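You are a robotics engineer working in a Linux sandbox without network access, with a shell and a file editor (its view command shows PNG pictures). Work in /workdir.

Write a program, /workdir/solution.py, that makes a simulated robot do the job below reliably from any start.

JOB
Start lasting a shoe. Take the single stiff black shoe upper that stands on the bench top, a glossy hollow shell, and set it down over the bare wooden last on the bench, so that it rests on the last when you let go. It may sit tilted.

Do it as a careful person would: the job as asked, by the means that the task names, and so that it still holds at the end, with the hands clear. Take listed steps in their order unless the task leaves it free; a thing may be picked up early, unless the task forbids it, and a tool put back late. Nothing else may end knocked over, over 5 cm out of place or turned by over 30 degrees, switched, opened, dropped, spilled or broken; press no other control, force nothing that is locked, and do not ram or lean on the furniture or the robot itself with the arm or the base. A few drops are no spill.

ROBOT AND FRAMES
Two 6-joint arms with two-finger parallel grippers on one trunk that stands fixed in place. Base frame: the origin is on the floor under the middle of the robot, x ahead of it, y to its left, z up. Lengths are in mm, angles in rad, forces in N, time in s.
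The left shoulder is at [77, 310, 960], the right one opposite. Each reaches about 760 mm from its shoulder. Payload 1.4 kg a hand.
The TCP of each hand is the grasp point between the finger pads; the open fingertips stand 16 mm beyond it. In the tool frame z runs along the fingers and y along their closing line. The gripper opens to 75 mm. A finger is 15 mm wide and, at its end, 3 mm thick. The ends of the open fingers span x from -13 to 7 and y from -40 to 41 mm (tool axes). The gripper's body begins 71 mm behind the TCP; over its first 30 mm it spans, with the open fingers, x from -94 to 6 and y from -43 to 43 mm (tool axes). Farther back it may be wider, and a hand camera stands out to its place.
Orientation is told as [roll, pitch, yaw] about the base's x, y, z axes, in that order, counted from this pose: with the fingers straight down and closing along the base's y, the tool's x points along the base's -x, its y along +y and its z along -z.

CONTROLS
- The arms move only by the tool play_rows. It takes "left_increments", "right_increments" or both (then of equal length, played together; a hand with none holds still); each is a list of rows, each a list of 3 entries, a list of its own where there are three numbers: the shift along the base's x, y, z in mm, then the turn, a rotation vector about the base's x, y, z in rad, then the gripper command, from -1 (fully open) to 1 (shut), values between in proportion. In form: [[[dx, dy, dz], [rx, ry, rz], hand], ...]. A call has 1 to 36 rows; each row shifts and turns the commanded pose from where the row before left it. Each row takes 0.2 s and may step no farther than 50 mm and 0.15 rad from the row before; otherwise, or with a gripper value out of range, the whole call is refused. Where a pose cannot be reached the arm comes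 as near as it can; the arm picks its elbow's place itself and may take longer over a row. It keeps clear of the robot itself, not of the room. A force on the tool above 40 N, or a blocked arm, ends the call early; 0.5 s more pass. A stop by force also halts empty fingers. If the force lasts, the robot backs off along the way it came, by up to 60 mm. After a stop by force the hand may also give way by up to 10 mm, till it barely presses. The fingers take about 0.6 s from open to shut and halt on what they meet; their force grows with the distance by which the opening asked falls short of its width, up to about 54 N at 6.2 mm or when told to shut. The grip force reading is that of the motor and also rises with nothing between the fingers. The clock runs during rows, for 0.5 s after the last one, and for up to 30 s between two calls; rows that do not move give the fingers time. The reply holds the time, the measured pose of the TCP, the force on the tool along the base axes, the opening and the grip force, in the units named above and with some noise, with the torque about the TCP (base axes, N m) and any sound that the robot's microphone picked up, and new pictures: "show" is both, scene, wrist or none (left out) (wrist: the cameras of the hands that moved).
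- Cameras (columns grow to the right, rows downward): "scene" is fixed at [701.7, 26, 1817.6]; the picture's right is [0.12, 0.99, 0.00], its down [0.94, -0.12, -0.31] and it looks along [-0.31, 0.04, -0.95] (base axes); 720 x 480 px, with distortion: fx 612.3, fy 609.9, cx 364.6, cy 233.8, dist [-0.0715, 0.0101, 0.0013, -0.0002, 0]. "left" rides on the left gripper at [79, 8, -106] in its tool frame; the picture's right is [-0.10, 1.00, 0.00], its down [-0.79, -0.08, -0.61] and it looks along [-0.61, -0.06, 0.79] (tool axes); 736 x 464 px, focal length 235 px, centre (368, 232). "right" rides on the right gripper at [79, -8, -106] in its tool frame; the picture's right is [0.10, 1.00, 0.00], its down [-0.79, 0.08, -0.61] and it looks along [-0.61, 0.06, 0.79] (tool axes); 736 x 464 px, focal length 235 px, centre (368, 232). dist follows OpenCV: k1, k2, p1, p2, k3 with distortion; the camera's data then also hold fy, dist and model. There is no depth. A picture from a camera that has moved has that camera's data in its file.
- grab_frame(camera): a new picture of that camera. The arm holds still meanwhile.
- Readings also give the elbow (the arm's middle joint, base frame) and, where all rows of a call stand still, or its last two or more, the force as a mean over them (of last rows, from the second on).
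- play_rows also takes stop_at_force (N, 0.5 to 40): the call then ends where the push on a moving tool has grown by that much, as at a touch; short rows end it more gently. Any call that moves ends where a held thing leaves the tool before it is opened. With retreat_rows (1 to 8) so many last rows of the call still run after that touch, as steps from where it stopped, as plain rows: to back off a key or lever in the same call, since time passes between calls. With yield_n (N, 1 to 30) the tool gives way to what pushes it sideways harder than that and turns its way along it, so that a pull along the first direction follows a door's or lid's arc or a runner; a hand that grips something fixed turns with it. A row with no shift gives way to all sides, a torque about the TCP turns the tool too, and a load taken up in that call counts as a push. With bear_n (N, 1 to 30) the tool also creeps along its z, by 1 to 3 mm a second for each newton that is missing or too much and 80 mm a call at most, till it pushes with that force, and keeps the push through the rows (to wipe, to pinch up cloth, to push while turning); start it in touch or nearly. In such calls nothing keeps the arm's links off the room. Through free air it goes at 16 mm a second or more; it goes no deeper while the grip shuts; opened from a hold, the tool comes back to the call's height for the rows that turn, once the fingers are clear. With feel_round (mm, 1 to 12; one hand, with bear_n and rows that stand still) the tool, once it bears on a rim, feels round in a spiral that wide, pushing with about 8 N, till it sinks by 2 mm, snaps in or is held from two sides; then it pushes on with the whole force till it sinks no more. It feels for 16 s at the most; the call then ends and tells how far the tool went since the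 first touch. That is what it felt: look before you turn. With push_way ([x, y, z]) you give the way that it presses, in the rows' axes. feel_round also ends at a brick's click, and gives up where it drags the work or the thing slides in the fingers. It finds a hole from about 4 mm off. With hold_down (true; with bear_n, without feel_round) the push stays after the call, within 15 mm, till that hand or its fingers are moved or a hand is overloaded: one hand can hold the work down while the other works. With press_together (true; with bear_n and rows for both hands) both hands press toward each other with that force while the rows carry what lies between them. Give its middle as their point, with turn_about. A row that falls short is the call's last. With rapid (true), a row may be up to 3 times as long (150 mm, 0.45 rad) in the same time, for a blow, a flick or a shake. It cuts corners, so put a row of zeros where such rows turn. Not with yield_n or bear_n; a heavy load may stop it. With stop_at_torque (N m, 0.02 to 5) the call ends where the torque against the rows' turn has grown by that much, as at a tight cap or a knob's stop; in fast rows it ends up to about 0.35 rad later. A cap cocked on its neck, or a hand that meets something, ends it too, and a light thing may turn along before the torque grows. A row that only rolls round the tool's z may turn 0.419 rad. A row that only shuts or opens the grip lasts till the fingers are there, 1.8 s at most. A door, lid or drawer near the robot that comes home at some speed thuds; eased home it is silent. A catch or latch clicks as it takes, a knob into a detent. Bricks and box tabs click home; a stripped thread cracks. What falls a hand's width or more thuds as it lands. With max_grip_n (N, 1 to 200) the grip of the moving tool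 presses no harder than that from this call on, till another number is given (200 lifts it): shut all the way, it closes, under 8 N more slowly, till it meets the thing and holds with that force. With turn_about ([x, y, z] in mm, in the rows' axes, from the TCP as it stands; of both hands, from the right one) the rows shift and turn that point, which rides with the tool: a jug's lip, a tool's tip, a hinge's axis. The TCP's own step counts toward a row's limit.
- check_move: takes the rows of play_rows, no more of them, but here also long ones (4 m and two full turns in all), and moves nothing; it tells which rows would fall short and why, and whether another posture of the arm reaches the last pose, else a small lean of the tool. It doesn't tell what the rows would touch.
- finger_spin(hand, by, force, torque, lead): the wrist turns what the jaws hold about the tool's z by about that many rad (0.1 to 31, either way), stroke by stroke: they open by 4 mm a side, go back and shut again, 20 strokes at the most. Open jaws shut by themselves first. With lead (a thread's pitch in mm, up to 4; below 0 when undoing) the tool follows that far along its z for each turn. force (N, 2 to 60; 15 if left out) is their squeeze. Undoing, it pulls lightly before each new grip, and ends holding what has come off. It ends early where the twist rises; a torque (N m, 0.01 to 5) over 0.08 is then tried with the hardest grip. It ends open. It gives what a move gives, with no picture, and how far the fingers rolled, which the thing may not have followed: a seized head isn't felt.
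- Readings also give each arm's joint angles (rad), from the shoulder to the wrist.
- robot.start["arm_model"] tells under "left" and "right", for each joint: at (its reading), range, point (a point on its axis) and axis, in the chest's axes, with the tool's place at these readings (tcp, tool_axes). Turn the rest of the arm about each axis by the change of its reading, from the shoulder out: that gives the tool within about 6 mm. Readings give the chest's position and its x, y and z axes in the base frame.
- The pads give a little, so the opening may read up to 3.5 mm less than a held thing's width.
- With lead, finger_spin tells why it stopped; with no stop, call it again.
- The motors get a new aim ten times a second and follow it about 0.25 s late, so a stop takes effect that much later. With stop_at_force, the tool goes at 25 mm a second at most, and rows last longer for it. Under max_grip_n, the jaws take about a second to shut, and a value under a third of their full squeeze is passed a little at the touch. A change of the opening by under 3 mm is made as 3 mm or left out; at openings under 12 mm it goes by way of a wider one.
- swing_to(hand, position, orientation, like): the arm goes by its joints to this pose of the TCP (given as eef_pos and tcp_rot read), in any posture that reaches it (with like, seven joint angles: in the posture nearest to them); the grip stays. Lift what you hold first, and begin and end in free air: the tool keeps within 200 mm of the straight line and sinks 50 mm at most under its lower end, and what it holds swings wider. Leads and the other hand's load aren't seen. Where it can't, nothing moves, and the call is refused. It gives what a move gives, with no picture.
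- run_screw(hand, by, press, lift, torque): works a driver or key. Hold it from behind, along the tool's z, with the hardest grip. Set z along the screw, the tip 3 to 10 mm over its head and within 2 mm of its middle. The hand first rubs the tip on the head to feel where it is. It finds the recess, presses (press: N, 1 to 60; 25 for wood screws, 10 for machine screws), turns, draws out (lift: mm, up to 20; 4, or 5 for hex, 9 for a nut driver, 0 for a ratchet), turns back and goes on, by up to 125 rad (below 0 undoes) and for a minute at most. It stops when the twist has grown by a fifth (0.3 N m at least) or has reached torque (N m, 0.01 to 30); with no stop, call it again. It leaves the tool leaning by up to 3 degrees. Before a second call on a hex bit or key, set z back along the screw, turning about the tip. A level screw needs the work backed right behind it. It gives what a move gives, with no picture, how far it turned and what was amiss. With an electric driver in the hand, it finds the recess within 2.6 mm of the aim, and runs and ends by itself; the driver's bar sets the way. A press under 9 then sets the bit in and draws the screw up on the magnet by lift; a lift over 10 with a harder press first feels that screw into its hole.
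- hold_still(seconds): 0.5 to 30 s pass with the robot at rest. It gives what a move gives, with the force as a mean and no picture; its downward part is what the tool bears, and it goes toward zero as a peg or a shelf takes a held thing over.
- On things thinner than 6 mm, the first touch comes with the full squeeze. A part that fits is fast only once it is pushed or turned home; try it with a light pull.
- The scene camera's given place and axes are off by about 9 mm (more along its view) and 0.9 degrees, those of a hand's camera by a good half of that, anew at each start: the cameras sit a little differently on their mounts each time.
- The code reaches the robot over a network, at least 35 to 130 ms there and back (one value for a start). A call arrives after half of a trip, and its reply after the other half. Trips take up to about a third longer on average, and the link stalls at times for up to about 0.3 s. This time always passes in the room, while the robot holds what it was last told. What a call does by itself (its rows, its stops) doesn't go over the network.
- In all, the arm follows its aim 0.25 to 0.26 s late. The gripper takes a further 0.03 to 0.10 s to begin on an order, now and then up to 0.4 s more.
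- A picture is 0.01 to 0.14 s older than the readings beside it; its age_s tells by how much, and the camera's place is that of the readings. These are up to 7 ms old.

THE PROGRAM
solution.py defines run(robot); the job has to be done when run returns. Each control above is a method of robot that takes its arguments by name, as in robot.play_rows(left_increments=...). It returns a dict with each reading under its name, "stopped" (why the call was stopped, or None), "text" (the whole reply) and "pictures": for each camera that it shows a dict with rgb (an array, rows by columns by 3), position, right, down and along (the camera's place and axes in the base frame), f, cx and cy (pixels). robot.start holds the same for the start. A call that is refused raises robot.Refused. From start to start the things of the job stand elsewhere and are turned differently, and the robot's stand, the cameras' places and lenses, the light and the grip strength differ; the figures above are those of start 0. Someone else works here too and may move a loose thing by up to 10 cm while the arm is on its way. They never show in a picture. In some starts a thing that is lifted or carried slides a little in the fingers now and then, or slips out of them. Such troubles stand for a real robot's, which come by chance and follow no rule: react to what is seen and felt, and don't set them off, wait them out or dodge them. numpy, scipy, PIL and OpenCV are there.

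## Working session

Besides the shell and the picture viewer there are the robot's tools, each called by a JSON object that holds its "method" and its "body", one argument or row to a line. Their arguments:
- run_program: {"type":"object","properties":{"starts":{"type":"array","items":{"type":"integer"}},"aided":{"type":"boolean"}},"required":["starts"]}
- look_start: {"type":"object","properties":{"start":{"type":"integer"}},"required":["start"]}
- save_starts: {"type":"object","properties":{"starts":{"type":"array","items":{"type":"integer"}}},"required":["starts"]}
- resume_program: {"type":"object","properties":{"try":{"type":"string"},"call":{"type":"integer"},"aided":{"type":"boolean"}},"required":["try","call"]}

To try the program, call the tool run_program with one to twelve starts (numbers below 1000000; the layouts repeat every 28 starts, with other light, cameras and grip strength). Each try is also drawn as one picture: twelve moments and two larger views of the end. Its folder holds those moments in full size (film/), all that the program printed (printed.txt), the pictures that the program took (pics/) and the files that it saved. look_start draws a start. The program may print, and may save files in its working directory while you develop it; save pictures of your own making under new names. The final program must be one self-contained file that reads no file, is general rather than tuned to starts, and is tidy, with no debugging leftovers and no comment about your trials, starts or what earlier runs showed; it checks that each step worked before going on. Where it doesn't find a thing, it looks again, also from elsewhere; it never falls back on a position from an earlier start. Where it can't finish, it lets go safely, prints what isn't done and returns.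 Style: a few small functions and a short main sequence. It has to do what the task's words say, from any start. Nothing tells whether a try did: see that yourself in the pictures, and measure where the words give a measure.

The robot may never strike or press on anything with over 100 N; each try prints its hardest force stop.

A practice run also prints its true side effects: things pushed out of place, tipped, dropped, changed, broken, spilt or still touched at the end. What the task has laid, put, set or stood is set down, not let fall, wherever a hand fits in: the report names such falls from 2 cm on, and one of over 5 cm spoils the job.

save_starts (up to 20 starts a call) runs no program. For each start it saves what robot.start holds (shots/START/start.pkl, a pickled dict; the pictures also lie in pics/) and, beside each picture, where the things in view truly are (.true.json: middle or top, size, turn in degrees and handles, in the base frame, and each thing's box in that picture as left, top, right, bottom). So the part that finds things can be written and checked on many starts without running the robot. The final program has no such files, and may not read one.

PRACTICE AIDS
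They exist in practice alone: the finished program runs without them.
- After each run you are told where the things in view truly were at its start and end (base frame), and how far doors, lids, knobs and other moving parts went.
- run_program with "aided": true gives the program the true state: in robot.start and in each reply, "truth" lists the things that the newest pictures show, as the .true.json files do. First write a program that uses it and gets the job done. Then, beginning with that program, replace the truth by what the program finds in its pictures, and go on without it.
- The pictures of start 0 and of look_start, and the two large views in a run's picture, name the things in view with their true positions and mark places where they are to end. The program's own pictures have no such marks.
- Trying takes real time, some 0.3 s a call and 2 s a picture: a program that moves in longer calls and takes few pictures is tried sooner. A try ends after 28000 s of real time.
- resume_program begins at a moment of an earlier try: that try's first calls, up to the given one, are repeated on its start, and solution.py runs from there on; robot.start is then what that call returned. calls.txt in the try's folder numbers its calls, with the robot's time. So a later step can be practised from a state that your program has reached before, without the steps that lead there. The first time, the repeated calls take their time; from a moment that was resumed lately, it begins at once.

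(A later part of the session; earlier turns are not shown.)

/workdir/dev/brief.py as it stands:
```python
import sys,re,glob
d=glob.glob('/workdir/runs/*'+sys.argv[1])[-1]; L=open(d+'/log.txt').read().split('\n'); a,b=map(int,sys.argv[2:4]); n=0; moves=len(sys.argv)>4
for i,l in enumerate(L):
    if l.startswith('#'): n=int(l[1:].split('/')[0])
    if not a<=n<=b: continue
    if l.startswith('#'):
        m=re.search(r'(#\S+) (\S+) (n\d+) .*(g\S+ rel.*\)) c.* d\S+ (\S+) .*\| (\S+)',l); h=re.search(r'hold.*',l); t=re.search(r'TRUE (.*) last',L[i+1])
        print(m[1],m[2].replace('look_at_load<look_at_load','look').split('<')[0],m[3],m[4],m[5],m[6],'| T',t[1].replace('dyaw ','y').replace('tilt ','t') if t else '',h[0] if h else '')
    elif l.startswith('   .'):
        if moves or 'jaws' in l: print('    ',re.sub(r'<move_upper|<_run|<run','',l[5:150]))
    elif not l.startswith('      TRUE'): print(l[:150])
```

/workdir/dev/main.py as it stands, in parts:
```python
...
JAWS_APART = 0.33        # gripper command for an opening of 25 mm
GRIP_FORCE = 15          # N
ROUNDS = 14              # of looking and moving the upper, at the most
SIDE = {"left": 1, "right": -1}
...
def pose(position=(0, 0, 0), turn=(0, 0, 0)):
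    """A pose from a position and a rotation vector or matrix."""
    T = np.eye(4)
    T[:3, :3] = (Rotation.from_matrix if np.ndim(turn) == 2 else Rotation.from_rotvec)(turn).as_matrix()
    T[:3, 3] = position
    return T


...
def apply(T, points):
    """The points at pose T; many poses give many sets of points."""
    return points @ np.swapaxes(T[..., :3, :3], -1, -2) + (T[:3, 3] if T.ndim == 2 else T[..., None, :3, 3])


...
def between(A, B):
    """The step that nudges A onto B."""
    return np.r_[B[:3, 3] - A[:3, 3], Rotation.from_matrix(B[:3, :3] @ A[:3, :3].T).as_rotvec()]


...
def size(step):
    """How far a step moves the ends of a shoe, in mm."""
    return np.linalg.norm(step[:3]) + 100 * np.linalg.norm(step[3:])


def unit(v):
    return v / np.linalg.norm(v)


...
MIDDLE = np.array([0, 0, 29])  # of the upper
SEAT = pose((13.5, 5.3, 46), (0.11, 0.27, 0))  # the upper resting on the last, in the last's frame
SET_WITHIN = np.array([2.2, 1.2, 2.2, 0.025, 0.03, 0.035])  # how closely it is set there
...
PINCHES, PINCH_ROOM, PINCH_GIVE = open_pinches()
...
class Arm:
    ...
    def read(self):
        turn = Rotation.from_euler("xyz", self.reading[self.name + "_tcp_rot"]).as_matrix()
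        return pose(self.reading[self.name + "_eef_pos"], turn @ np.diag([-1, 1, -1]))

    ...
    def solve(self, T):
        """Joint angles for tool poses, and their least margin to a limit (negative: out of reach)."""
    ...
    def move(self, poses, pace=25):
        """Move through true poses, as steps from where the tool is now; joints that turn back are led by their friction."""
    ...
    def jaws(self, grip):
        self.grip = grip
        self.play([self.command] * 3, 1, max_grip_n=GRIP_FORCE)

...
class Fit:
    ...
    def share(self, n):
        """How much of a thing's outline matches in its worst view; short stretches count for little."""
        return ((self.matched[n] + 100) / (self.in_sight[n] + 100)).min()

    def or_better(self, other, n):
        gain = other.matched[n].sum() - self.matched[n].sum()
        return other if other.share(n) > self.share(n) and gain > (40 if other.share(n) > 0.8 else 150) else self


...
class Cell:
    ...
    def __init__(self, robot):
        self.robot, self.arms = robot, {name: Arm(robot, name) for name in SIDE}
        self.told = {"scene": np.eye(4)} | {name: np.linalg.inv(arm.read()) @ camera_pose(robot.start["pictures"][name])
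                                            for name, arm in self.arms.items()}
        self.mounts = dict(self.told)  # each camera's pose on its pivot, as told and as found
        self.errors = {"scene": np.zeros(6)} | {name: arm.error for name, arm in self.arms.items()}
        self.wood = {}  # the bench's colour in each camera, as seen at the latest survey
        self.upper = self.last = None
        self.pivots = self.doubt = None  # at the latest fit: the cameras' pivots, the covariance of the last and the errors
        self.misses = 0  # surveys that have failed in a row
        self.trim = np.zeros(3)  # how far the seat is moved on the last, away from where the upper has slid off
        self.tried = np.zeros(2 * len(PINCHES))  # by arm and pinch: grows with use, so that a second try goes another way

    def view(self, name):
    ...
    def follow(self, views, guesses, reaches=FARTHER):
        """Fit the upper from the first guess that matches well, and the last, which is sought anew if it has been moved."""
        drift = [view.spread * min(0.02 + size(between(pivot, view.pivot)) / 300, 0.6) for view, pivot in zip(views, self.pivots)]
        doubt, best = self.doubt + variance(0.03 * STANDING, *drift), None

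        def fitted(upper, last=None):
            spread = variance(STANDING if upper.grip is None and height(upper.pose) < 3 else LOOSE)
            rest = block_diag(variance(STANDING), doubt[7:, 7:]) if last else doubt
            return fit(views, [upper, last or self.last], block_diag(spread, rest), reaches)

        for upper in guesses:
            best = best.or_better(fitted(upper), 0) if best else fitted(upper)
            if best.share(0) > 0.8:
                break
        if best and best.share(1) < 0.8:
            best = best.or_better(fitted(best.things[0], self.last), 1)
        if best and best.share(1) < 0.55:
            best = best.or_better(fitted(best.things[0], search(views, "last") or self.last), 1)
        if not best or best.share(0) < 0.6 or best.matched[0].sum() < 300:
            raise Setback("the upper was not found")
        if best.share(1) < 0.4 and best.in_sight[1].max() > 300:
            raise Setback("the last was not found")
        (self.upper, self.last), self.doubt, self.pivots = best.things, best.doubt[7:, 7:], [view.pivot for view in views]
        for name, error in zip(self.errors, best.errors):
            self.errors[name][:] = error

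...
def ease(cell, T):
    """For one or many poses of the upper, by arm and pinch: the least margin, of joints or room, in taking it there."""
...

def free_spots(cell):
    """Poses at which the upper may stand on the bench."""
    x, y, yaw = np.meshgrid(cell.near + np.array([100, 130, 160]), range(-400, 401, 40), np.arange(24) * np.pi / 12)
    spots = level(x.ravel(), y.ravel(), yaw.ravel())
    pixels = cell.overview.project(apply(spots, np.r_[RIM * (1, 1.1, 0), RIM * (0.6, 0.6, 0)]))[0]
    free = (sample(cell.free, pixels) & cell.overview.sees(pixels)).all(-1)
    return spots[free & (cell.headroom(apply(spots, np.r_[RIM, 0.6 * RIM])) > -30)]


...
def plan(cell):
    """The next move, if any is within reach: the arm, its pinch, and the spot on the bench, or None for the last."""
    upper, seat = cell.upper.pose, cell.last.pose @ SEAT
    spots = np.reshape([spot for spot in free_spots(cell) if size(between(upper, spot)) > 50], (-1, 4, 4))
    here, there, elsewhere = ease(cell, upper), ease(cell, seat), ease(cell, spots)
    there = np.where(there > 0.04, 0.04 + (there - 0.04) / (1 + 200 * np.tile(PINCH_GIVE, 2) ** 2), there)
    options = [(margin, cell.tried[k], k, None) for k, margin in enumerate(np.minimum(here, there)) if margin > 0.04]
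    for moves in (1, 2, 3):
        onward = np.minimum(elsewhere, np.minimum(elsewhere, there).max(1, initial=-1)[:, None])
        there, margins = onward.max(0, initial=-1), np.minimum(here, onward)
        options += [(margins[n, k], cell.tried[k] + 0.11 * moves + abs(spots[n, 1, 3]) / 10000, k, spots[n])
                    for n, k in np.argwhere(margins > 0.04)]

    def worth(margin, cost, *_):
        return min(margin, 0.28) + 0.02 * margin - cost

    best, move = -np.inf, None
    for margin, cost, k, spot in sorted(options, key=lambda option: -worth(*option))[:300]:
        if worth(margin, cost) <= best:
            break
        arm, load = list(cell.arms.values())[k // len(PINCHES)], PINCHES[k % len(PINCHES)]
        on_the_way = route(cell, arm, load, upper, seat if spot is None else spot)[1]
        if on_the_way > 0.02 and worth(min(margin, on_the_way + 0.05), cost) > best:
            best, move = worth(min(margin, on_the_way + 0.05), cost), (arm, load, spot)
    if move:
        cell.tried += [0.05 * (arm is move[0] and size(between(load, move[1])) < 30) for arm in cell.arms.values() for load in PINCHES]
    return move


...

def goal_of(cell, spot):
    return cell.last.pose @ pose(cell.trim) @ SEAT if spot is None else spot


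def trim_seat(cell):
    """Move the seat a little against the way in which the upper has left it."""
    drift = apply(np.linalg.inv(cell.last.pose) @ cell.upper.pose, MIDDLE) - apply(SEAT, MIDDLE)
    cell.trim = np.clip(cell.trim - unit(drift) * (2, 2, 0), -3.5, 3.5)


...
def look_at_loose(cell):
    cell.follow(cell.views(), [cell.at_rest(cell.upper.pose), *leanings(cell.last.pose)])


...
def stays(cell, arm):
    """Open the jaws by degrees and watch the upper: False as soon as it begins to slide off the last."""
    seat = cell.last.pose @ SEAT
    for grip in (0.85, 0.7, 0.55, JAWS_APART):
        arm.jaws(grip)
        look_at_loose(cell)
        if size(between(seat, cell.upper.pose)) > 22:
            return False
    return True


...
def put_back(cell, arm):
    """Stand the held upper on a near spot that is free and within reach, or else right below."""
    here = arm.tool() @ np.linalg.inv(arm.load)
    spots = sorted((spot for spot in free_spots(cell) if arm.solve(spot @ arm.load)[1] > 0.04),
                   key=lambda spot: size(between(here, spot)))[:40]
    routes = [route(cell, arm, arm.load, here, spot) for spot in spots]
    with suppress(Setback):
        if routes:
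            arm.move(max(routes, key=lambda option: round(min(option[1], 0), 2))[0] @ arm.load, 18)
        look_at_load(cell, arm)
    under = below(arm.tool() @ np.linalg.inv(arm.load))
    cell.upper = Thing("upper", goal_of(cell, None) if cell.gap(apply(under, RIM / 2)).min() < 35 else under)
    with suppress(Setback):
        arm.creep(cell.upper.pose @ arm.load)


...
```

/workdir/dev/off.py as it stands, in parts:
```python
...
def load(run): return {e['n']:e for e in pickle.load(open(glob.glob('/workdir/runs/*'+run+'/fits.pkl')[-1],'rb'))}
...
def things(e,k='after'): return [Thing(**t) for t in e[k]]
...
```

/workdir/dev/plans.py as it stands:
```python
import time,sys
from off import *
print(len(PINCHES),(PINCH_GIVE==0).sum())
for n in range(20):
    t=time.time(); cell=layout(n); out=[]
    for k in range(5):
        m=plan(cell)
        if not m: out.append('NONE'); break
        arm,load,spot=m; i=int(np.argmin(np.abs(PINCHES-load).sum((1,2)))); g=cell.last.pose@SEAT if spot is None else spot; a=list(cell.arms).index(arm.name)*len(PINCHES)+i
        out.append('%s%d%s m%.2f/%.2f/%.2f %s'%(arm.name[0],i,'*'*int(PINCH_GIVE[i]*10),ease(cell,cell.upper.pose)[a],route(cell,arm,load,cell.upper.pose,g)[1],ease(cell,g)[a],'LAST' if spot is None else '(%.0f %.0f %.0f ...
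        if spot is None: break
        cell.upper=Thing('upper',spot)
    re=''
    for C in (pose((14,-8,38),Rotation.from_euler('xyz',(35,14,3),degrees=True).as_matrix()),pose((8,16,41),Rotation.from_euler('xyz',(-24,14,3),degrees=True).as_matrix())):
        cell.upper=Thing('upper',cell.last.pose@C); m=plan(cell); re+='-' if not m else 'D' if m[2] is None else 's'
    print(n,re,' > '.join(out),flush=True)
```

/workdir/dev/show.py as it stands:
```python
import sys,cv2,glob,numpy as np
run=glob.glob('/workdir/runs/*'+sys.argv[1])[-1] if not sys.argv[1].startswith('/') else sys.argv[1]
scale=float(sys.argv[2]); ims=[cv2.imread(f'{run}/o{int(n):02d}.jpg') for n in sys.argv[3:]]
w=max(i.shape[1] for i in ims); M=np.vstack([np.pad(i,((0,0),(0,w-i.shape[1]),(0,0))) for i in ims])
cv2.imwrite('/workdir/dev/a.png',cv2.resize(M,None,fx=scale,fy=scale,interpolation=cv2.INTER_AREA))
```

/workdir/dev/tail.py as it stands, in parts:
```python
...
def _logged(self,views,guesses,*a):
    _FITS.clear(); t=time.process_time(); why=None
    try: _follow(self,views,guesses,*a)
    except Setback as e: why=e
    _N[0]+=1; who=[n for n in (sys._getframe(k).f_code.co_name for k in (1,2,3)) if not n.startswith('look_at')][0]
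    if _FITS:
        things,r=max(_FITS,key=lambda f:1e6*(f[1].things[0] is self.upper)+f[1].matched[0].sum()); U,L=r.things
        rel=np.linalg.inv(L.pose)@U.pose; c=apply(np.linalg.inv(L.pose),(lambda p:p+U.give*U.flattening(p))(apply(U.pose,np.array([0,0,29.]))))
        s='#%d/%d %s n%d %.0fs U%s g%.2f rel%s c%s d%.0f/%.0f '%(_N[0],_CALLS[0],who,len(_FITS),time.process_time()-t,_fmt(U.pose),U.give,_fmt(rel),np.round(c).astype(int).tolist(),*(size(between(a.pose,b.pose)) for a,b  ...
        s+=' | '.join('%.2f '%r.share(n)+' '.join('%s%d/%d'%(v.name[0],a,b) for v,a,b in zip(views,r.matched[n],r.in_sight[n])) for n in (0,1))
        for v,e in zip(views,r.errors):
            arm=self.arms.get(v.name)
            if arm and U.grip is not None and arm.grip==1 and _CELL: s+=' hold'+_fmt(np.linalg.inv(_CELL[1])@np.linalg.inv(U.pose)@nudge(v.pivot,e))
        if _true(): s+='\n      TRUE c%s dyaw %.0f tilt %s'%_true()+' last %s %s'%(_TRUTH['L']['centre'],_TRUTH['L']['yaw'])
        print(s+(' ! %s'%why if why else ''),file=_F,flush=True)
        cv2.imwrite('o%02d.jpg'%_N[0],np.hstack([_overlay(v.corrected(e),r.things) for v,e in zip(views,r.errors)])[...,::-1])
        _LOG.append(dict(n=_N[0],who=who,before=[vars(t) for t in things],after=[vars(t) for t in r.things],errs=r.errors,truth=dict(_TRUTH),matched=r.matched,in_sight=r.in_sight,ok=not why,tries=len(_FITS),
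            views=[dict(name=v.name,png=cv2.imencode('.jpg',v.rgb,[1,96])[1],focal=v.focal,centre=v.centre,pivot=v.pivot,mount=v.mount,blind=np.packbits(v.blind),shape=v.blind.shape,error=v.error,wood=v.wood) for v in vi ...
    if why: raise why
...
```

```bash
cd /workdir/runs; for d in 029*; do echo "== $d"; cat $d/ev.txt; done | sed 's/, /,/g' | cut -c1-110
```

```text
== 029_start140
survey ([367,-159,29],42,0) off
provoke p13 side -1 [1.3 6.8 0.4]
  set (16 12 46|6 15) [27,10,71] -> w12 (18 9 44|-7 16) [27,15,67] SLIDES
  set (13 4 45|6 15) [23,1,69] -> w12 (14 2 47|19 15) [24,-6,68] SLIDES
  set (12 6 47|6 15) [22,5,71] -> w5 (15 1 46|20 15) [25,-6,68] SLIDES
Setback the upper is not between the fingers
survey ([27,-13,64],4,33) over
  set (13 8 46|7 16) [22,8,69] -> w12 (14 9 46|-6 15) [23,15,68] SLIDES
  set (12 7 47|6 15) [23,8,70] -> w26 (14 7 45|4 16) [25,8,69] stays
survey ([25,8,69],2,18) A
provoke p18 side -1 [0.8 5.9 0.4]
  set (13 10 47|6 16) [22,9,70] -> w12 (14 10 46|-5 15) [23,15,69] SLIDES
  set (13 4 46|6 15) [22,3,69] -> w25 (15 3 46|11 16) [25,1,69] stays
survey ([25,1,69],1,20) A
provoke p18 side -1 [-2.7 -4.4  1.4]
  set (10 -0 48|6 15) [19,-1,70] -> w6 (7 -18 40|41 8) [15,-34,57] SLIDES
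survey ([14,-35,57],8,41) over
  set (14 8 47|7 15) [24,5,71] -> w25 (15 8 47|3 15) [25,7,69] stays
survey ([25,7,69],2,17) A
== 029_start142
survey ([321,-154,29],-115,1) off
survey ([231,-169,29],-19,0) off
provoke p19 side -1 [-3.8  6.6  1.9]
  set (10 11 49|6 15) [17,9,73] -> w6 (8 6 44|-3 11) [14,10,68] SLIDES
  set (15 4 47|6 16) [24,4,71] -> w25 (14 3 45|13 15) [24,1,69] stays
survey ([24,1,69],1,20) A
provoke p18 side -1 [ 2.2 -4.9  0.5]
  set (15 0 46|7 15) [24,0,69] -> w6 (10 -17 39|42 8) [19,-33,57] SLIDES
survey ([16,-34,57],9,41) over
  set (14 7 45|6 15) [23,4,71] -> w25 (11 10 46|10 15) [24,3,69] stays
survey ([24,3,69],2,19) A
provoke p18 side -1 [-1.2  6.2  1.6]
  set (14 10 48|6 15) [20,10,70] -> w25 (13 8 46|3 14) [20,11,69] stays
survey ([20,11,69],1,15) A
== 029_start144
survey ([141,204,29],-23,1) off
provoke p0 side 1 [ 2.3 -5.2  0.2]
  set (15 0 48|6 16) [24,-3,71] -> w12 (16 -1 45|16 17) [25,-8,67] SLIDES
  set (12 8 45|6 16) [19,5,69] -> w25 (11 7 45|6 16) [19,5,70] stays
survey ([19,5,70],2,17) A
provoke p0 side 1 [-1.6 -7.8  1.6]
  set (12 -3 49|7 15) [21,-7,71] -> w12 (13 3 46|24 16) [19,-9,68] SLIDES
  set (12 8 45|7 16) [22,2,67] -> w11 (17 6 46|16 18) [27,-3,68] SLIDES
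  set (9 12 47|5 15) [17,9,71] -> w25 (7 11 46|4 14) [15,8,69] stays
survey ([-14,15,39],6,7) over
no plan
== 029_start145
survey ([390,121,29],111,0) off
provoke p15 side -1 [0.8 7.5 0.4]
  set (16 11 50|6 16) [22,6,77] -> w25 (15 6 46|6 17) [23,2,69] stays
survey ([23,2,69],3,18) A
provoke p18 side -1 [3.  5.1 1.5]
  set (18 11 48|7 15) [28,11,72] -> w11 (18 8 42|-8 16) [28,15,66] SLIDES
  set (14 3 46|6 15) [23,1,70] -> w6 (15 1 46|18 16) [24,-6,68] SLIDES
  set (14 5 46|6 15) [24,4,71] -> w26 (15 4 45|12 17) [26,1,68] stays
survey ([26,1,68],1,20) A
provoke p15 side -1 [-1.9 -5.1  0.9]
Setback the upper was not found
survey ([275,96,29],-1,0) off
  set (12 -1 48|6 16) [18,-3,74] -> w5 (8 -5 43|21 15) [14,-12,68] SLIDES
survey ([14,-12,68],2,26) A
== 029_start147
survey ([181,-245,29],-41,0) off
survey ([177,-207,29],-5,0) off
provoke p15 side -1 [ 3.9 -6.5  1.1]
  set (17 -2 48|6 16) [28,-2,71] -> w11 (12 -17 38|42 8) [21,-32,57] SLIDES
survey ([21,-31,57],11,41) over
  set (14 7 45|7 15) [26,6,68] -> w26 (16 7 45|5 15) [27,7,68] stays
survey ([27,7,68],3,18) A
provoke p13 side -1 [2.2 4.4 1.4]
  set (16 9 47|7 16) [27,8,70] -> w12 (16 8 45|-4 16) [28,13,67] SLIDES
  set (13 3 44|6 16) [26,1,69] -> w5 (18 -2 43|26 14) [28,-12,64] SLIDES
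Setback the upper is not between the fingers
survey ([29,-14,64],5,32) over
  set (11 7 47|6 15) [22,6,68] -> w25 (14 8 47|6 16) [25,6,69] stays
survey ([25,6,69],2,18) A
survey ([186,-204,29],-2,0) off
survey ([163,-221,29],11,0) off
survey ([183,-200,29],-4,0) off
survey ([212,-235,29],12,1) off
  set (12 6 48|7 15) [23,4,71] -> w26 (14 4 46|15 14) [25,-2,69] stays
survey ([25,-2,69],2,21) A
== 029_start148
survey ([-276,-232,29],-103,0) off
survey ([-203,-166,29],10,0) off
provoke p12 side 1 [ 1.1 -7.   1.3]
  set (15 -2 49|6 15) [25,-5,75] -> w26 (15 4 45|17 16) [24,-3,69] stays
survey ([24,-3,69],-1,25) A
provoke p10 side 1 [-0.9  7.4  0.4]
  set (12 13 48|6 15) [21,11,69] -> w6 (4 16 40|-22 14) [10,30,59] SLIDES
survey ([-15,15,40],8,6) over
no plan
== 029_start150
survey ([303,-281,29],111,0) off
survey ([144,-170,29],20,0) off
provoke p15 side -1 [-4.  -7.1  0.7]
  set (8 -2 49|6 16) [18,-7,75] -> w6 (6 -6 47|11 12) [15,-11,71] SLIDES
survey ([2,-29,57],0,42) over
  set (16 8 45|7 15) [25,6,68] -> w25 (14 6 45|7 15) [26,6,68] stays
survey ([26,6,68],2,18) A
provoke p15 side -1 [ 1.5 -7.3  0.2]
  set (16 -3 46|7 15) [24,-5,69] -> w6 (11 -13 44|45 9) [19,-30,59] SLIDES
survey ([18,-33,57],9,41) over
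  set (15 7 48|6 15) [22,6,69] -> w25 (14 6 48|7 15) [23,5,70] stays
survey ([23,5,70],2,18) A
provoke p13 side -1 [-1.5  6.4  1.2]
  set (13 11 46|6 15) [21,10,68] -> w17 (12 10 47|-8 14) [18,17,67] SLIDES
  set (14 3 46|7 15) [22,3,67] -> w6 (20 -9 44|27 16) [25,-23,61] SLIDES
Setback the upper is not between the fingers
survey ([21,-32,57],10,41) over
  set (13 7 47|6 16) [20,3,69] -> w25 (9 3 49|7 13) [19,1,69] stays
survey ([19,1,69],1,18) A
== 029_start151
survey ([-175,-267,29],154,0) off
survey ([-151,-189,29],110,0) off
provoke p4 side 1 [-0.1 -6.8  1.4]
  set (14 -2 47|7 15) [23,-3,72] -> w12 (14 0 44|19 16) [24,-8,68] SLIDES
  set (13 8 46|7 16) [23,4,70] -> w6 (16 14 42|-4 17) [25,13,65] SLIDES
  set (13 5 46|7 15) [21,1,70] -> w26 (13 6 45|14 17) [23,-2,69] stays
survey ([23,-2,69],1,22) A
provoke p10 side 1 [-0.2 -4.   1.8]
  set (12 1 49|7 16) [21,-1,71] -> w11 (12 -0 47|21 17) [21,-9,68] SLIDES
  set (13 8 47|6 15) [21,7,71] -> w25 (12 8 46|6 16) [21,7,69] stays
survey ([21,7,69],0,17) A
provoke p12 side 1 [-0.5 -4.1  1.9]
  set (14 1 48|6 15) [24,-1,73] -> w25 (13 5 46|10 16) [23,2,70] stays
survey ([23,2,70],0,19) A
== 029_start153
survey ([-24,320,29],-127,0) off
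survey ([-2,277,29],-43,0) off
provoke p2 side 1 [ 3.5 -4.4  1.7]
  set (17 0 48|6 15) [22,-2,73] -> w25 (17 4 45|14 17) [23,-3,69] stays
survey ([23,-3,69],3,21) A
provoke p1 side 1 [-0.9  5.5  1.2]
  set (12 11 48|7 15) [19,6,72] -> w25 (10 11 44|5 14) [17,8,68] stays
survey ([17,8,68],1,15) A
provoke p1 side 1 [ 3.4 -7.9  0.5]
  set (16 -2 45|6 16) [23,-4,68] -> w11 (17 -3 45|20 17) [25,-10,67] SLIDES
  set (12 7 45|6 16) [15,8,71] -> w17 (12 9 38|-7 12) [13,17,65] SLIDES
survey ([-6,21,46],8,14) over
no plan
== 029_start155
survey ([-358,-35,29],-142,0) off
survey ([-282,-40,29],-38,0) off
provoke p11 side 1 [-1.5  5.4  1.3]
  set (13 10 47|7 15) [20,9,72] -> w11 (-12 9 16|-3 -5) [-16,12,40] SLIDES
survey ([-16,12,40],6,6) over
no plan
== 029_start157
survey ([-87,263,29],6,0) off
provoke p1 side 1 [-1.9  5.6  0.4]
  set (14 12 47|6 15) [17,10,71] -> w5 (-16 12 14|-3 -5) [-15,14,40] SLIDES
survey ([-15,14,40],7,6) over
no plan
== 029_start159
survey ([-421,-37,29],-69,0) off
survey ([-322,-39,29],11,0) off
provoke p12 side 1 [ 2.5 -5.4  0.6]
  set (17 -0 47|6 15) [26,-4,74] -> w12 (16 5 43|17 18) [25,-4,68] SLIDES
  set (14 6 46|6 15) [22,2,72] -> w26 (13 8 44|8 16) [21,4,69] stays
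survey ([21,4,69],0,19) A
provoke p10 side 1 [ 3.9 -8.   1.8]
  set (17 -1 49|7 16) [26,-5,71] -> w12 (18 1 47|20 17) [27,-8,67] SLIDES
  set (12 8 49|7 16) [20,5,69] -> w25 (10 8 49|5 17) [20,7,69] stays
survey ([20,7,69],1,16) A
provoke p4 side 1 [-2.7 -4.4  0.2]
  set (11 1 48|6 15) [20,-1,72] -> w25 (11 7 46|12 15) [18,1,69] stays
survey ([18,1,69],0,20) A
```

```bash
cd /workdir/dev && n=$(grep '! the upper' ../runs/029_start145/log.txt | head -1 | sed 's/.*//'; grep -B1 '! the upper' ../runs/029_start145/log.txt | grep -o '^#[0-9]*' | tr -d '#' | head -1); n=$(echo $n); echo $n; python3 brief.py 029_start145 $((n-5)) $((n+3)) | cut -c1-160; python3 show.py 029_start145 0.62 $((n-1)) $n
```

```text
50
#45/239 _logged n1 g0.00 rel(16 5 46|12 17 1) 0.98 0.84 | T c[26, 1, 68] y1 t20 
     240 200.6 jaws<shut<let_go r 3 [479.0, -157.6, 936.0] F [-0.7, -1.5, -1.8] w 0.0 19.5 
#46/246 _logged n1 g0.00 rel(17 5 47|11 17 0) 0.94 0.93 | T c[26, 1, 68] y1 t20 
PLAN left 15 None near/far 340 635
     247 212.5 jaws<pick l 3 [239.5, 249.7, 1106.0] F [0.2, 0.3, 0.2] w 24.1 0.2 
#47/252 _logged n2 g0.00 rel(17 4 48|10 17 -0) 0.95 0.71 | T c[26, 1, 68] y1 t20 
#48/256 _logged n1 g0.00 rel(18 4 48|10 18 -0) 0.89 0.92 | T c[26, 1, 68] y1 t20 
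#49/263 _logged n1 g0.00 rel(18 4 48|10 18 -0) 0.84 0.83 | T c[26, 1, 68] y1 t20 
     264 228.7 jaws<shut<lift l 3 [504.0, -180.3, 907.7] F [-1.4, 1.8, 0.5] w 1.8 17.6 
#50/268 _logged n13 g0.00 rel(23 -6 69|7 14 -7) 0.72 0.79 | T c[29, -8, 90] y-3 t17 hold(-4 -1 -2|-2 0 -7)
Setback the upper was not found
#51/272 _logged n2 g0.05 rel(278 94 69|-4 -3 0) 0.86 0.75 | T c[274, 98, 96] y-1 t3 hold(-7 -1 -2|-0 -2 -6)
     279 248.4 jaws<let_go<clear_hands l 3 [476.0, 90.7, 856.3] F [-2.1, -1.0, 1.0] w 24.8 0.1 
#52/282 _logged n8 g0.00 rel(277 90 -2|-1 0 0) 0.75 0.81 | T c[275, 96, 29] y-1 t0 
#53/288 _logged n2 g0.00 rel(276 90 -2|-1 0 -2) 0.90 0.76 | T c[275, 96, 29] y-1 t0 
     289 255.8 jaws<shut<let_go l 3 [456.7, 106.5, 878.0] F [4.0, -2.2, -0.8] w 0.0 38.8 
```

View /workdir/dev/a.png

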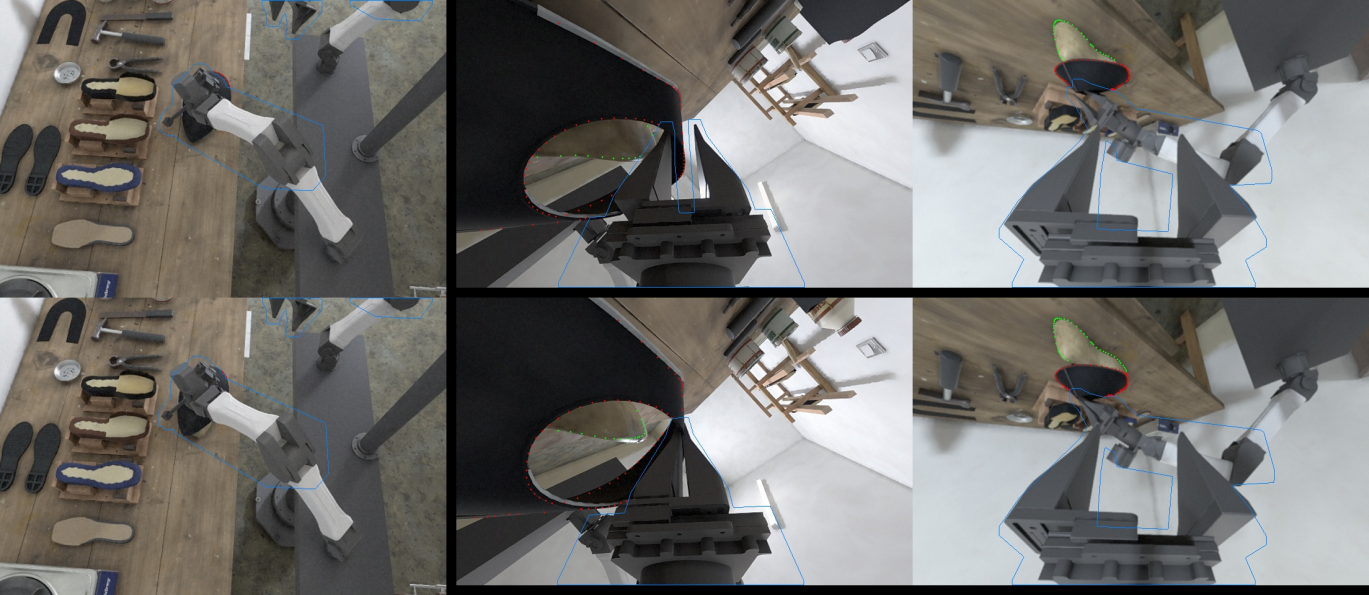

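```bash
cd /workdir/dev && python3 - <<'E'
s=open('main.py').read()
def rep(a,b,n=1):
    global s
    assert s.count(a)==n,(a,s.count(a))
    s=s.replace(a,b)
rep('''    def or_better(self, other, n):
        gain = other.matched[n].sum() - self.matched[n].sum()
        return other if other.share(n) > self.share(n) and gain > (40 if other.share(n) > 0.8 else 150) else self
''','''    def or_better(self, other, n, gain):
        return other if other.share(n) > self.share(n) and other.matched[n].sum() > self.matched[n].sum() + gain else self
''')
rep('best.or_better(fitted(upper), 0)','best.or_better(fitted(upper), 0, 40)')
rep('fitted(best.things[0], self.last), 1)','fitted(best.things[0], self.last), 1, 150)')
rep('or self.last), 1)','or self.last), 1, 150)')
rep('''        self.trim = np.zeros(3)  # how far the seat is moved on the last, away from where the upper has slid off
        self.tried = np.zeros(2 * len(PINCHES))  # by arm and pinch: grows with use, so that a second try goes another way
''','''        self.trim = 0.0  # mm by which the seat is moved across the last, away from where the upper has slid off
        self.tried = np.zeros(2 * len(PINCHES))  # how often each arm has used each pinch: a second try goes another way
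''')
rep('pose((13.5, 5.3, 46)','pose((14, 5.5, 46)')
rep('''    here, there, elsewhere = ease(cell, upper), ease(cell, seat), ease(cell, spots)
    there = np.where(there > 0.04, 0.04 + (there - 0.04) / (1 + 200 * np.tile(PINCH_GIVE, 2) ** 2), there)
    options = [(margin, cell.tried[k], k, None) for k, margin in enumerate(np.minimum(here, there)) if margin > 0.04]
''','''    here, elsewhere = marked_down(ease(cell, upper), 0.3 * cell.tried), ease(cell, spots)
    there = marked_down(ease(cell, seat), 0.3 * cell.tried + 200 * np.tile(PINCH_GIVE, 2) ** 2)
    options = [(margin, 0, k, None) for k, margin in enumerate(np.minimum(here, there)) if margin > ENOUGH]
''')
rep('''(margins[n, k], cell.tried[k] + 0.11 * moves + abs(spots[n, 1, 3]) / 10000, k, spots[n])
                    for n, k in np.argwhere(margins > 0.04)]''','''(margins[n, k], 0.11 * moves + abs(spots[n, 1, 3]) / 10000, k, spots[n])
                    for n, k in np.argwhere(margins > ENOUGH)]''')
rep('''cell.tried += [0.05 * (arm is move[0] and size(between(load, move[1])) < 30) for arm''','''cell.tried += [arm is move[0] and size(between(load, move[1])) < 30 for arm''')
rep('''def free_spots(cell):''','''def marked_down(margins, flaw):
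    """Margins that count for less the greater the flaw, yet stay enough."""
    return np.minimum(margins, ENOUGH + (np.minimum(margins, 0.35) - ENOUGH) / (1 + flaw))


def free_spots(cell):''')
rep('arm.solve(spot @ arm.load)[1] > 0.04)','arm.solve(spot @ arm.load)[1] > ENOUGH)')
rep('''ROUNDS = 14 ''','''ENOUGH = 0.04            # the least margin to a joint's limit with which a move is planned, in rad
ROUNDS = 14 ''')
rep('''def goal_of(cell, spot):
    return cell.last.pose @ pose(cell.trim) @ SEAT if spot is None else spot


def trim_seat(cell):
    """Move the seat a little against the way in which the upper has left it."""
    drift = apply(np.linalg.inv(cell.last.pose) @ cell.upper.pose, MIDDLE) - apply(SEAT, MIDDLE)
    cell.trim = np.clip(cell.trim - unit(drift) * (2, 2, 0), -3.5, 3.5)
''','''def goal_of(cell, arm, spot):
    """The spot, or the seat: that a little away from the pinched side, for a slide that way leaves the wall in the jaws."""
    return cell.last.pose @ pose((0, cell.trim - np.sign(arm.load[1, 3]), 0)) @ SEAT if spot is None else spot


def trim_seat(cell):
    """Move the seat a little against the way in which the upper has left it."""
    drift = apply(np.linalg.inv(cell.last.pose) @ cell.upper.pose, MIDDLE) - apply(SEAT, MIDDLE)
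    cell.trim = np.clip(cell.trim - 1.2 * np.sign(drift[1]), -2.4, 2.4)
''')
s=s.replace('goal_of(cell, spot)','goal_of(cell, arm, spot)').replace('goal_of(cell, None)','goal_of(cell, arm, None)')
rep('''    seat = cell.last.pose @ SEAT
    for grip in (0.85, 0.7, 0.55, JAWS_APART):
        arm.jaws(grip)
        look_at_loose(cell)
        if size(between(seat, cell.upper.pose)) > 22:
''','''    for grip in (0.85, 0.7, 0.55, JAWS_APART):
        arm.jaws(grip)
        look_at_loose(cell)
        drift = between(SEAT, np.linalg.inv(cell.last.pose) @ cell.upper.pose)
        if size(drift) > 22 or drift[1] - drift[0] > 10:  # back and to the left, it would soon drop round the last's heel
''')
open('main.py','w').write(s)
s=open('tail.py').read()
rep("for k in (1,2,3)) if not n.startswith('look_at')][0]","for k in (1,2,3,4)) if not n.startswith('look_at')][0]")
rep("who=[n for n in (sys._getframe(k).f_code.co_name for k in (1,2,3,4))","who=[n for n in (fr.name for fr in traceback.extract_stack()[-2::-1])")
open('tail.py','w').write(s)
E
python3 plans.py; cat main.py tail.py > ../solution.py && python3 -c "import sys; sys.path.insert(0,'..'); import solution"
```

```text
70 20
0 DD l13 m0.21/0.17/0.17 LAST
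1 DD l59* m0.24/0.28/0.24 (545 160 120) > l46*** m0.30/0.33/0.30 (545 80 -135) > r12 m0.22/0.21/0.29 LAST
2 DD l19 m0.19/0.25/0.19 (570 0 90) > r19 m0.19/0.24/0.19 LAST
3 DD l46*** m0.30/0.31/0.30 (540 160 150) > l11 m0.31/0.31/0.31 LAST
4 -D r0 m0.20/0.50/0.12 LAST
5 DD l15 m0.29/0.29/0.29 LAST
6 sD l60* m0.24/0.20/0.20 (515 40 15) > r6 m0.23/0.25/0.23 LAST
7 DD l15 m0.29/0.31/0.29 (550 0 135) > r15 m0.29/0.37/0.29 LAST
8 DD l12 m0.29/0.48/0.29 (490 80 -135) > r12 m0.29/0.46/0.29 LAST
9 -D l32*** m0.16/0.16/0.16 (545 0 135) > r19 m0.19/0.47/0.18 LAST
10 DD l13 m0.21/0.30/0.21 LAST
11 DD r25*** m0.24/0.29/0.24 (520 80 -30) > r4 m0.28/0.33/0.28 LAST
12 DD l63** m0.26/0.33/0.26 (495 160 135) > l13 m0.21/0.29/0.21 LAST
13 DD l6 m0.23/0.25/0.23 (530 40 -45) > r1 m0.30/0.33/0.30 LAST
14 -D l21* m0.23/0.23/0.23 (605 120 -90) > l3 m0.26/0.40/0.26 (545 120 -165) > r13 m0.20/0.20/0.21 LAST
15 sD l11 m0.31/0.50/0.31 (455 80 -135) > r11 m0.31/0.34/0.31 LAST
16 DD l60* m0.27/0.37/0.27 (500 80 15) > r1 m0.30/0.34/0.30 (500 80 -30) > r4 m0.28/0.35/0.28 LAST
17 DD r1 m0.30/0.33/0.30 LAST
18 DD l68** m0.18/0.31/0.18 (500 40 45) > r0 m0.20/0.28/0.20 LAST
19 DD l4 m0.28/0.39/0.28 (490 160 -90) > r12 m0.28/0.26/0.29 LAST
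```

{"method": "run_program", "body": {
  "starts": [2801,5602,8403,11205,14007,16808,19610,22411,25213,28015,30817,33619]
}}

```text
start 2801: the program ran to its end; ended at 205 s after 199 calls; force stops 0; side effects: none; picture: runs/030_start2801/film.png
truly, at the start (base frame, mm): stiffened upper middle [547.0, 130.0, 829.0], turned 58.0 degrees; right-foot square-toed flat last middle [563.0, -179.0, 839.0], turned -112.0 degrees
truly, at the end (base frame, mm): stiffened upper middle [583.0, -171.0, 840.0], turned -104.0 degrees; right-foot square-toed flat last middle [563.0, -179.0, 839.0], turned -112.0 degrees
truly, parts that move: pincer handle turns from 0 (shut) to 42 (open) degrees: 10 at the start, 10 to 10 on the way, 10 at the end; bench stove knob turns from 0 (shut) to 150 (open) degrees: 0 at the start, 0 to 0 on the way, 0 at the end
The upper rests on the last.

start 5602: the program ran to its end; ended at 144 s after 152 calls; force stops 0; side effects: none; picture: runs/030_start5602/film.png
truly, at the start (base frame, mm): stiffened upper middle [502.0, 130.0, 829.0], turned -7.0 degrees; right-foot square-toed flat last middle [455.0, -223.0, 839.0], turned 108.0 degrees
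truly, at the end (base frame, mm): stiffened upper middle [444.0, -204.0, 870.0], turned 109.0 degrees; right-foot square-toed flat last middle [455.0, -223.0, 839.0], turned 108.0 degrees
truly, parts that move: bench stove knob turns from 0 (shut) to 150 (open) degrees: 0 at the start, 0 to 0 on the way, 0 at the end; pincer handle turns from 0 (shut) to 42 (open) degrees: 10 at the start, 10 to 10 on the way, 10 at the end; heel tack slides from 0 (shut) to 10 (open) mm: 0 at the start, 0 to 0 on the way, 0 at the end
The upper rests on the last.

start 8403: the program ran to its end; ended at 155 s after 155 calls; force stops 0; side effects: none; picture: runs/030_start8403/film.png
truly, at the start (base frame, mm): stiffened upper middle [530.0, 177.0, 829.0], turned 114.0 degrees; right-foot square-toed flat last middle [546.0, -48.0, 839.0], turned -178.0 degrees
truly, at the end (base frame, mm): stiffened upper middle [519.0, -49.0, 868.0], turned -177.0 degrees; right-foot square-toed flat last middle [546.0, -48.0, 839.0], turned -178.0 degrees
truly, parts that move: bench stove knob turns from 0 (shut) to 150 (open) degrees: 0 at the start, 0 to 0 on the way, 0 at the end; pincer handle turns from 0 (shut) to 42 (open) degrees: 10 at the start, 10 to 10 on the way, 10 at the end
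The upper rests on the last.

start 11205: the program ran to its end; ended at 110 s after 96 calls; force stops 0; side effects: none; picture: runs/030_start11205/film.png
truly, at the start (base frame, mm): stiffened upper middle [458.0, 269.0, 829.0], turned -176.0 degrees; right-foot square-toed flat last middle [460.0, -139.0, 839.0], turned 73.0 degrees; lasting margin middle [671.0, -2.0, 901.0], its own corners [[740.0, 37.0, 887.0], [622.0, 22.0, 915.0], [622.0, -31.0, 916.0], [740.0, -31.0, 887.0]], 49% lying open; lasting margin middle [671.0, -148.0, 900.0], its own corners [[740.0, -120.0, 887.0], [622.0, -119.0, 914.0], [622.0, -172.0, 914.0], [740.0, -188.0, 887.0]], 44% lying open; bench stove knob middle [650.0, 558.0, 858.0], turned to 0.0 degrees (shut 0.0, open 150.0)
truly, at the end (base frame, mm): stiffened upper middle [467.0, -115.0, 869.0], turned 75.0 degrees; right-foot square-toed flat last middle [460.0, -139.0, 839.0], turned 73.0 degrees
truly, parts that move: bench stove knob turns from 0 (shut) to 150 (open) degrees: 0 at the start, 0 to 0 on the way, 0 at the end; pincer handle turns from 0 (shut) to 42 (open) degrees: 10 at the start, 10 to 10 on the way, 10 at the end
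The upper rests on the last.

start 14007: the program ran to its end; ended at 151 s after 149 calls; force stops 0; side effects: none; picture: runs/030_start14007/film.png
truly, at the start (base frame, mm): stiffened upper middle [557.0, 26.0, 829.0], turned 97.0 degrees; right-foot square-toed flat last middle [528.0, -277.0, 839.0], turned 138.0 degrees
truly, at the end (base frame, mm): stiffened upper middle [505.0, -264.0, 869.0], turned 142.0 degrees; right-foot square-toed flat last middle [528.0, -277.0, 839.0], turned 138.0 degrees
truly, parts that move: pincer handle turns from 0 (shut) to 42 (open) degrees: 10 at the start, 10 to 10 on the way, 10 at the end
The upper rests on the last.

start 16808: the program ran to its end; ended at 186 s after 192 calls; force stops 0; side effects: none; picture: runs/030_start16808/film.png
truly, at the start (base frame, mm): stiffened upper middle [514.0, 211.0, 829.0], turned 126.0 degrees; right-foot square-toed flat last middle [508.0, -149.0, 839.0], turned -131.0 degrees
truly, at the end (base frame, mm): stiffened upper middle [492.0, -169.0, 869.0], turned -130.0 degrees; right-foot square-toed flat last middle [508.0, -149.0, 839.0], turned -131.0 degrees
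truly, parts that move: bench stove knob turns from 0 (shut) to 150 (open) degrees: 0 at the start, 0 to 0 on the way, 0 at the end; pincer handle turns from 0 (shut) to 42 (open) degrees: 10 at the start, 10 to 10 on the way, 10 at the end
The upper rests on the last.

start 19610: the program ran to its end; ended at 106 s after 108 calls; force stops 0; side effects: none; picture: runs/030_start19610/film.png
truly, at the start (base frame, mm): stiffened upper middle [499.0, 238.0, 829.0], turned -120.0 degrees; right-foot square-toed flat last middle [471.0, -174.0, 839.0], turned 129.0 degrees
truly, at the end (base frame, mm): stiffened upper middle [454.0, -158.0, 869.0], turned 131.0 degrees; right-foot square-toed flat last middle [471.0, -174.0, 839.0], turned 129.0 degrees
truly, parts that move: bench stove knob turns from 0 (shut) to 150 (open) degrees: 0 at the start, 0 to 0 on the way, 0 at the end; pincer handle turns from 0 (shut) to 42 (open) degrees: 10 at the start, 10 to 10 on the way, 10 at the end
The upper rests on the last.

start 22411: the program ran to its end; ended at 147 s after 152 calls; force stops 0; side effects: none; picture: runs/030_start22411/film.png
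truly, at the start (base frame, mm): stiffened upper middle [500.0, 160.0, 829.0], turned 13.0 degrees; right-foot square-toed flat last middle [526.0, -158.0, 839.0], turned -142.0 degrees
truly, at the end (base frame, mm): stiffened upper middle [506.0, -173.0, 868.0], turned -139.0 degrees; right-foot square-toed flat last middle [526.0, -158.0, 839.0], turned -142.0 degrees
truly, parts that move: bench stove knob turns from 0 (shut) to 150 (open) degrees: 0 at the start, 0 to 0 on the way, 0 at the end; pincer handle turns from 0 (shut) to 42 (open) degrees: 10 at the start, 10 to 10 on the way, 10 at the end
The upper rests on the last.

start 25213: the program ran to its end; ended at 154 s after 150 calls; force stops 0; side effects: none; picture: runs/030_start25213/film.png
truly, at the start (base frame, mm): stiffened upper middle [499.0, 121.0, 829.0], turned -131.0 degrees; right-foot square-toed flat last middle [501.0, -200.0, 839.0], turned -4.0 degrees; lasting margin middle [721.0, -148.0, 900.0], its own corners [[790.0, -120.0, 887.0], [672.0, -119.0, 914.0], [672.0, -172.0, 914.0], [790.0, -188.0, 887.0]], 44% lying open
truly, at the end (base frame, mm): stiffened upper middle [520.0, -201.0, 870.0], turned -2.0 degrees; right-foot square-toed flat last middle [501.0, -200.0, 839.0], turned -4.0 degrees
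truly, parts that move: bench stove knob turns from 0 (shut) to 150 (open) degrees: 0 at the start, 0 to 0 on the way, 0 at the end; pincer handle turns from 0 (shut) to 42 (open) degrees: 10 at the start, 10 to 10 on the way, 10 at the end
The upper rests on the last.

start 28015: the program ran to its end; ended at 155 s after 151 calls; force stops 0; side effects: none; picture: runs/030_start28015/film.png
truly, at the start (base frame, mm): stiffened upper middle [452.0, 156.0, 829.0], turned 121.0 degrees; right-foot square-toed flat last middle [443.0, -204.0, 839.0], turned -97.0 degrees; bench stove knob middle [650.0, 558.0, 858.0], turned to 0.0 degrees (shut 0.0, open 150.0); lasting margin middle [671.0, -148.0, 900.0], its own corners [[740.0, -120.0, 887.0], [622.0, -119.0, 914.0], [622.0, -172.0, 914.0], [740.0, -188.0, 887.0]], 44% lying open; lasting margin middle [671.0, -2.0, 901.0], its own corners [[740.0, 37.0, 887.0], [622.0, 22.0, 915.0], [622.0, -31.0, 916.0], [740.0, -31.0, 887.0]], 49% lying open
truly, at the end (base frame, mm): stiffened upper middle [459.0, -191.0, 840.0], turned -89.0 degrees; right-foot square-toed flat last middle [443.0, -204.0, 839.0], turned -97.0 degrees
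truly, parts that move: bench stove knob turns from 0 (shut) to 150 (open) degrees: 0 at the start, 0 to 0 on the way, 0 at the end; pincer handle turns from 0 (shut) to 42 (open) degrees: 10 at the start, 10 to 10 on the way, 10 at the end
The upper rests on the last.

start 30817: the program ran to its end; ended at 91 s after 91 calls; force stops 0; side effects: none; picture: runs/030_start30817/film.png
truly, at the start (base frame, mm): stiffened upper middle [465.0, 171.0, 829.0], turned -16.0 degrees; right-foot square-toed flat last middle [447.0, -105.0, 839.0], turned -22.0 degrees; lasting margin middle [671.0, -148.0, 900.0], its own corners [[740.0, -120.0, 887.0], [622.0, -119.0, 914.0], [622.0, -172.0, 914.0], [740.0, -188.0, 887.0]], 44% lying open; lasting margin middle [671.0, -2.0, 901.0], its own corners [[740.0, 37.0, 887.0], [622.0, 22.0, 915.0], [622.0, -31.0, 916.0], [740.0, -31.0, 887.0]], 49% lying open
truly, at the end (base frame, mm): stiffened upper middle [468.0, -112.0, 869.0], turned -21.0 degrees; right-foot square-toed flat last middle [447.0, -105.0, 839.0], turned -22.0 degrees
truly, parts that move: bench stove knob turns from 0 (shut) to 150 (open) degrees: 0 at the start, 0 to 0 on the way, 0 at the end; pincer handle turns from 0 (shut) to 42 (open) degrees: 10 at the start, 10 to 10 on the way, 10 at the end
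The upper rests on the last.

start 33619: the program ran to its end; ended at 160 s after 160 calls; force stops 0; side effects: none; picture: runs/030_start33619/film.png
truly, at the start (base frame, mm): stiffened upper middle [514.0, 255.0, 829.0], turned -170.0 degrees; right-foot square-toed flat last middle [470.0, -165.0, 839.0], turned -101.0 degrees
truly, at the end (base frame, mm): stiffened upper middle [470.0, -186.0, 869.0], turned -101.0 degrees; right-foot square-toed flat last middle [470.0, -165.0, 839.0], turned -101.0 degrees
truly, parts that move: bench stove knob turns from 0 (shut) to 150 (open) degrees: 0 at the start, 0 to 0 on the way, 0 at the end; pincer handle turns from 0 (shut) to 42 (open) degrees: 10 at the start, 10 to 10 on the way, 10 at the end
The upper rests on the last.
```

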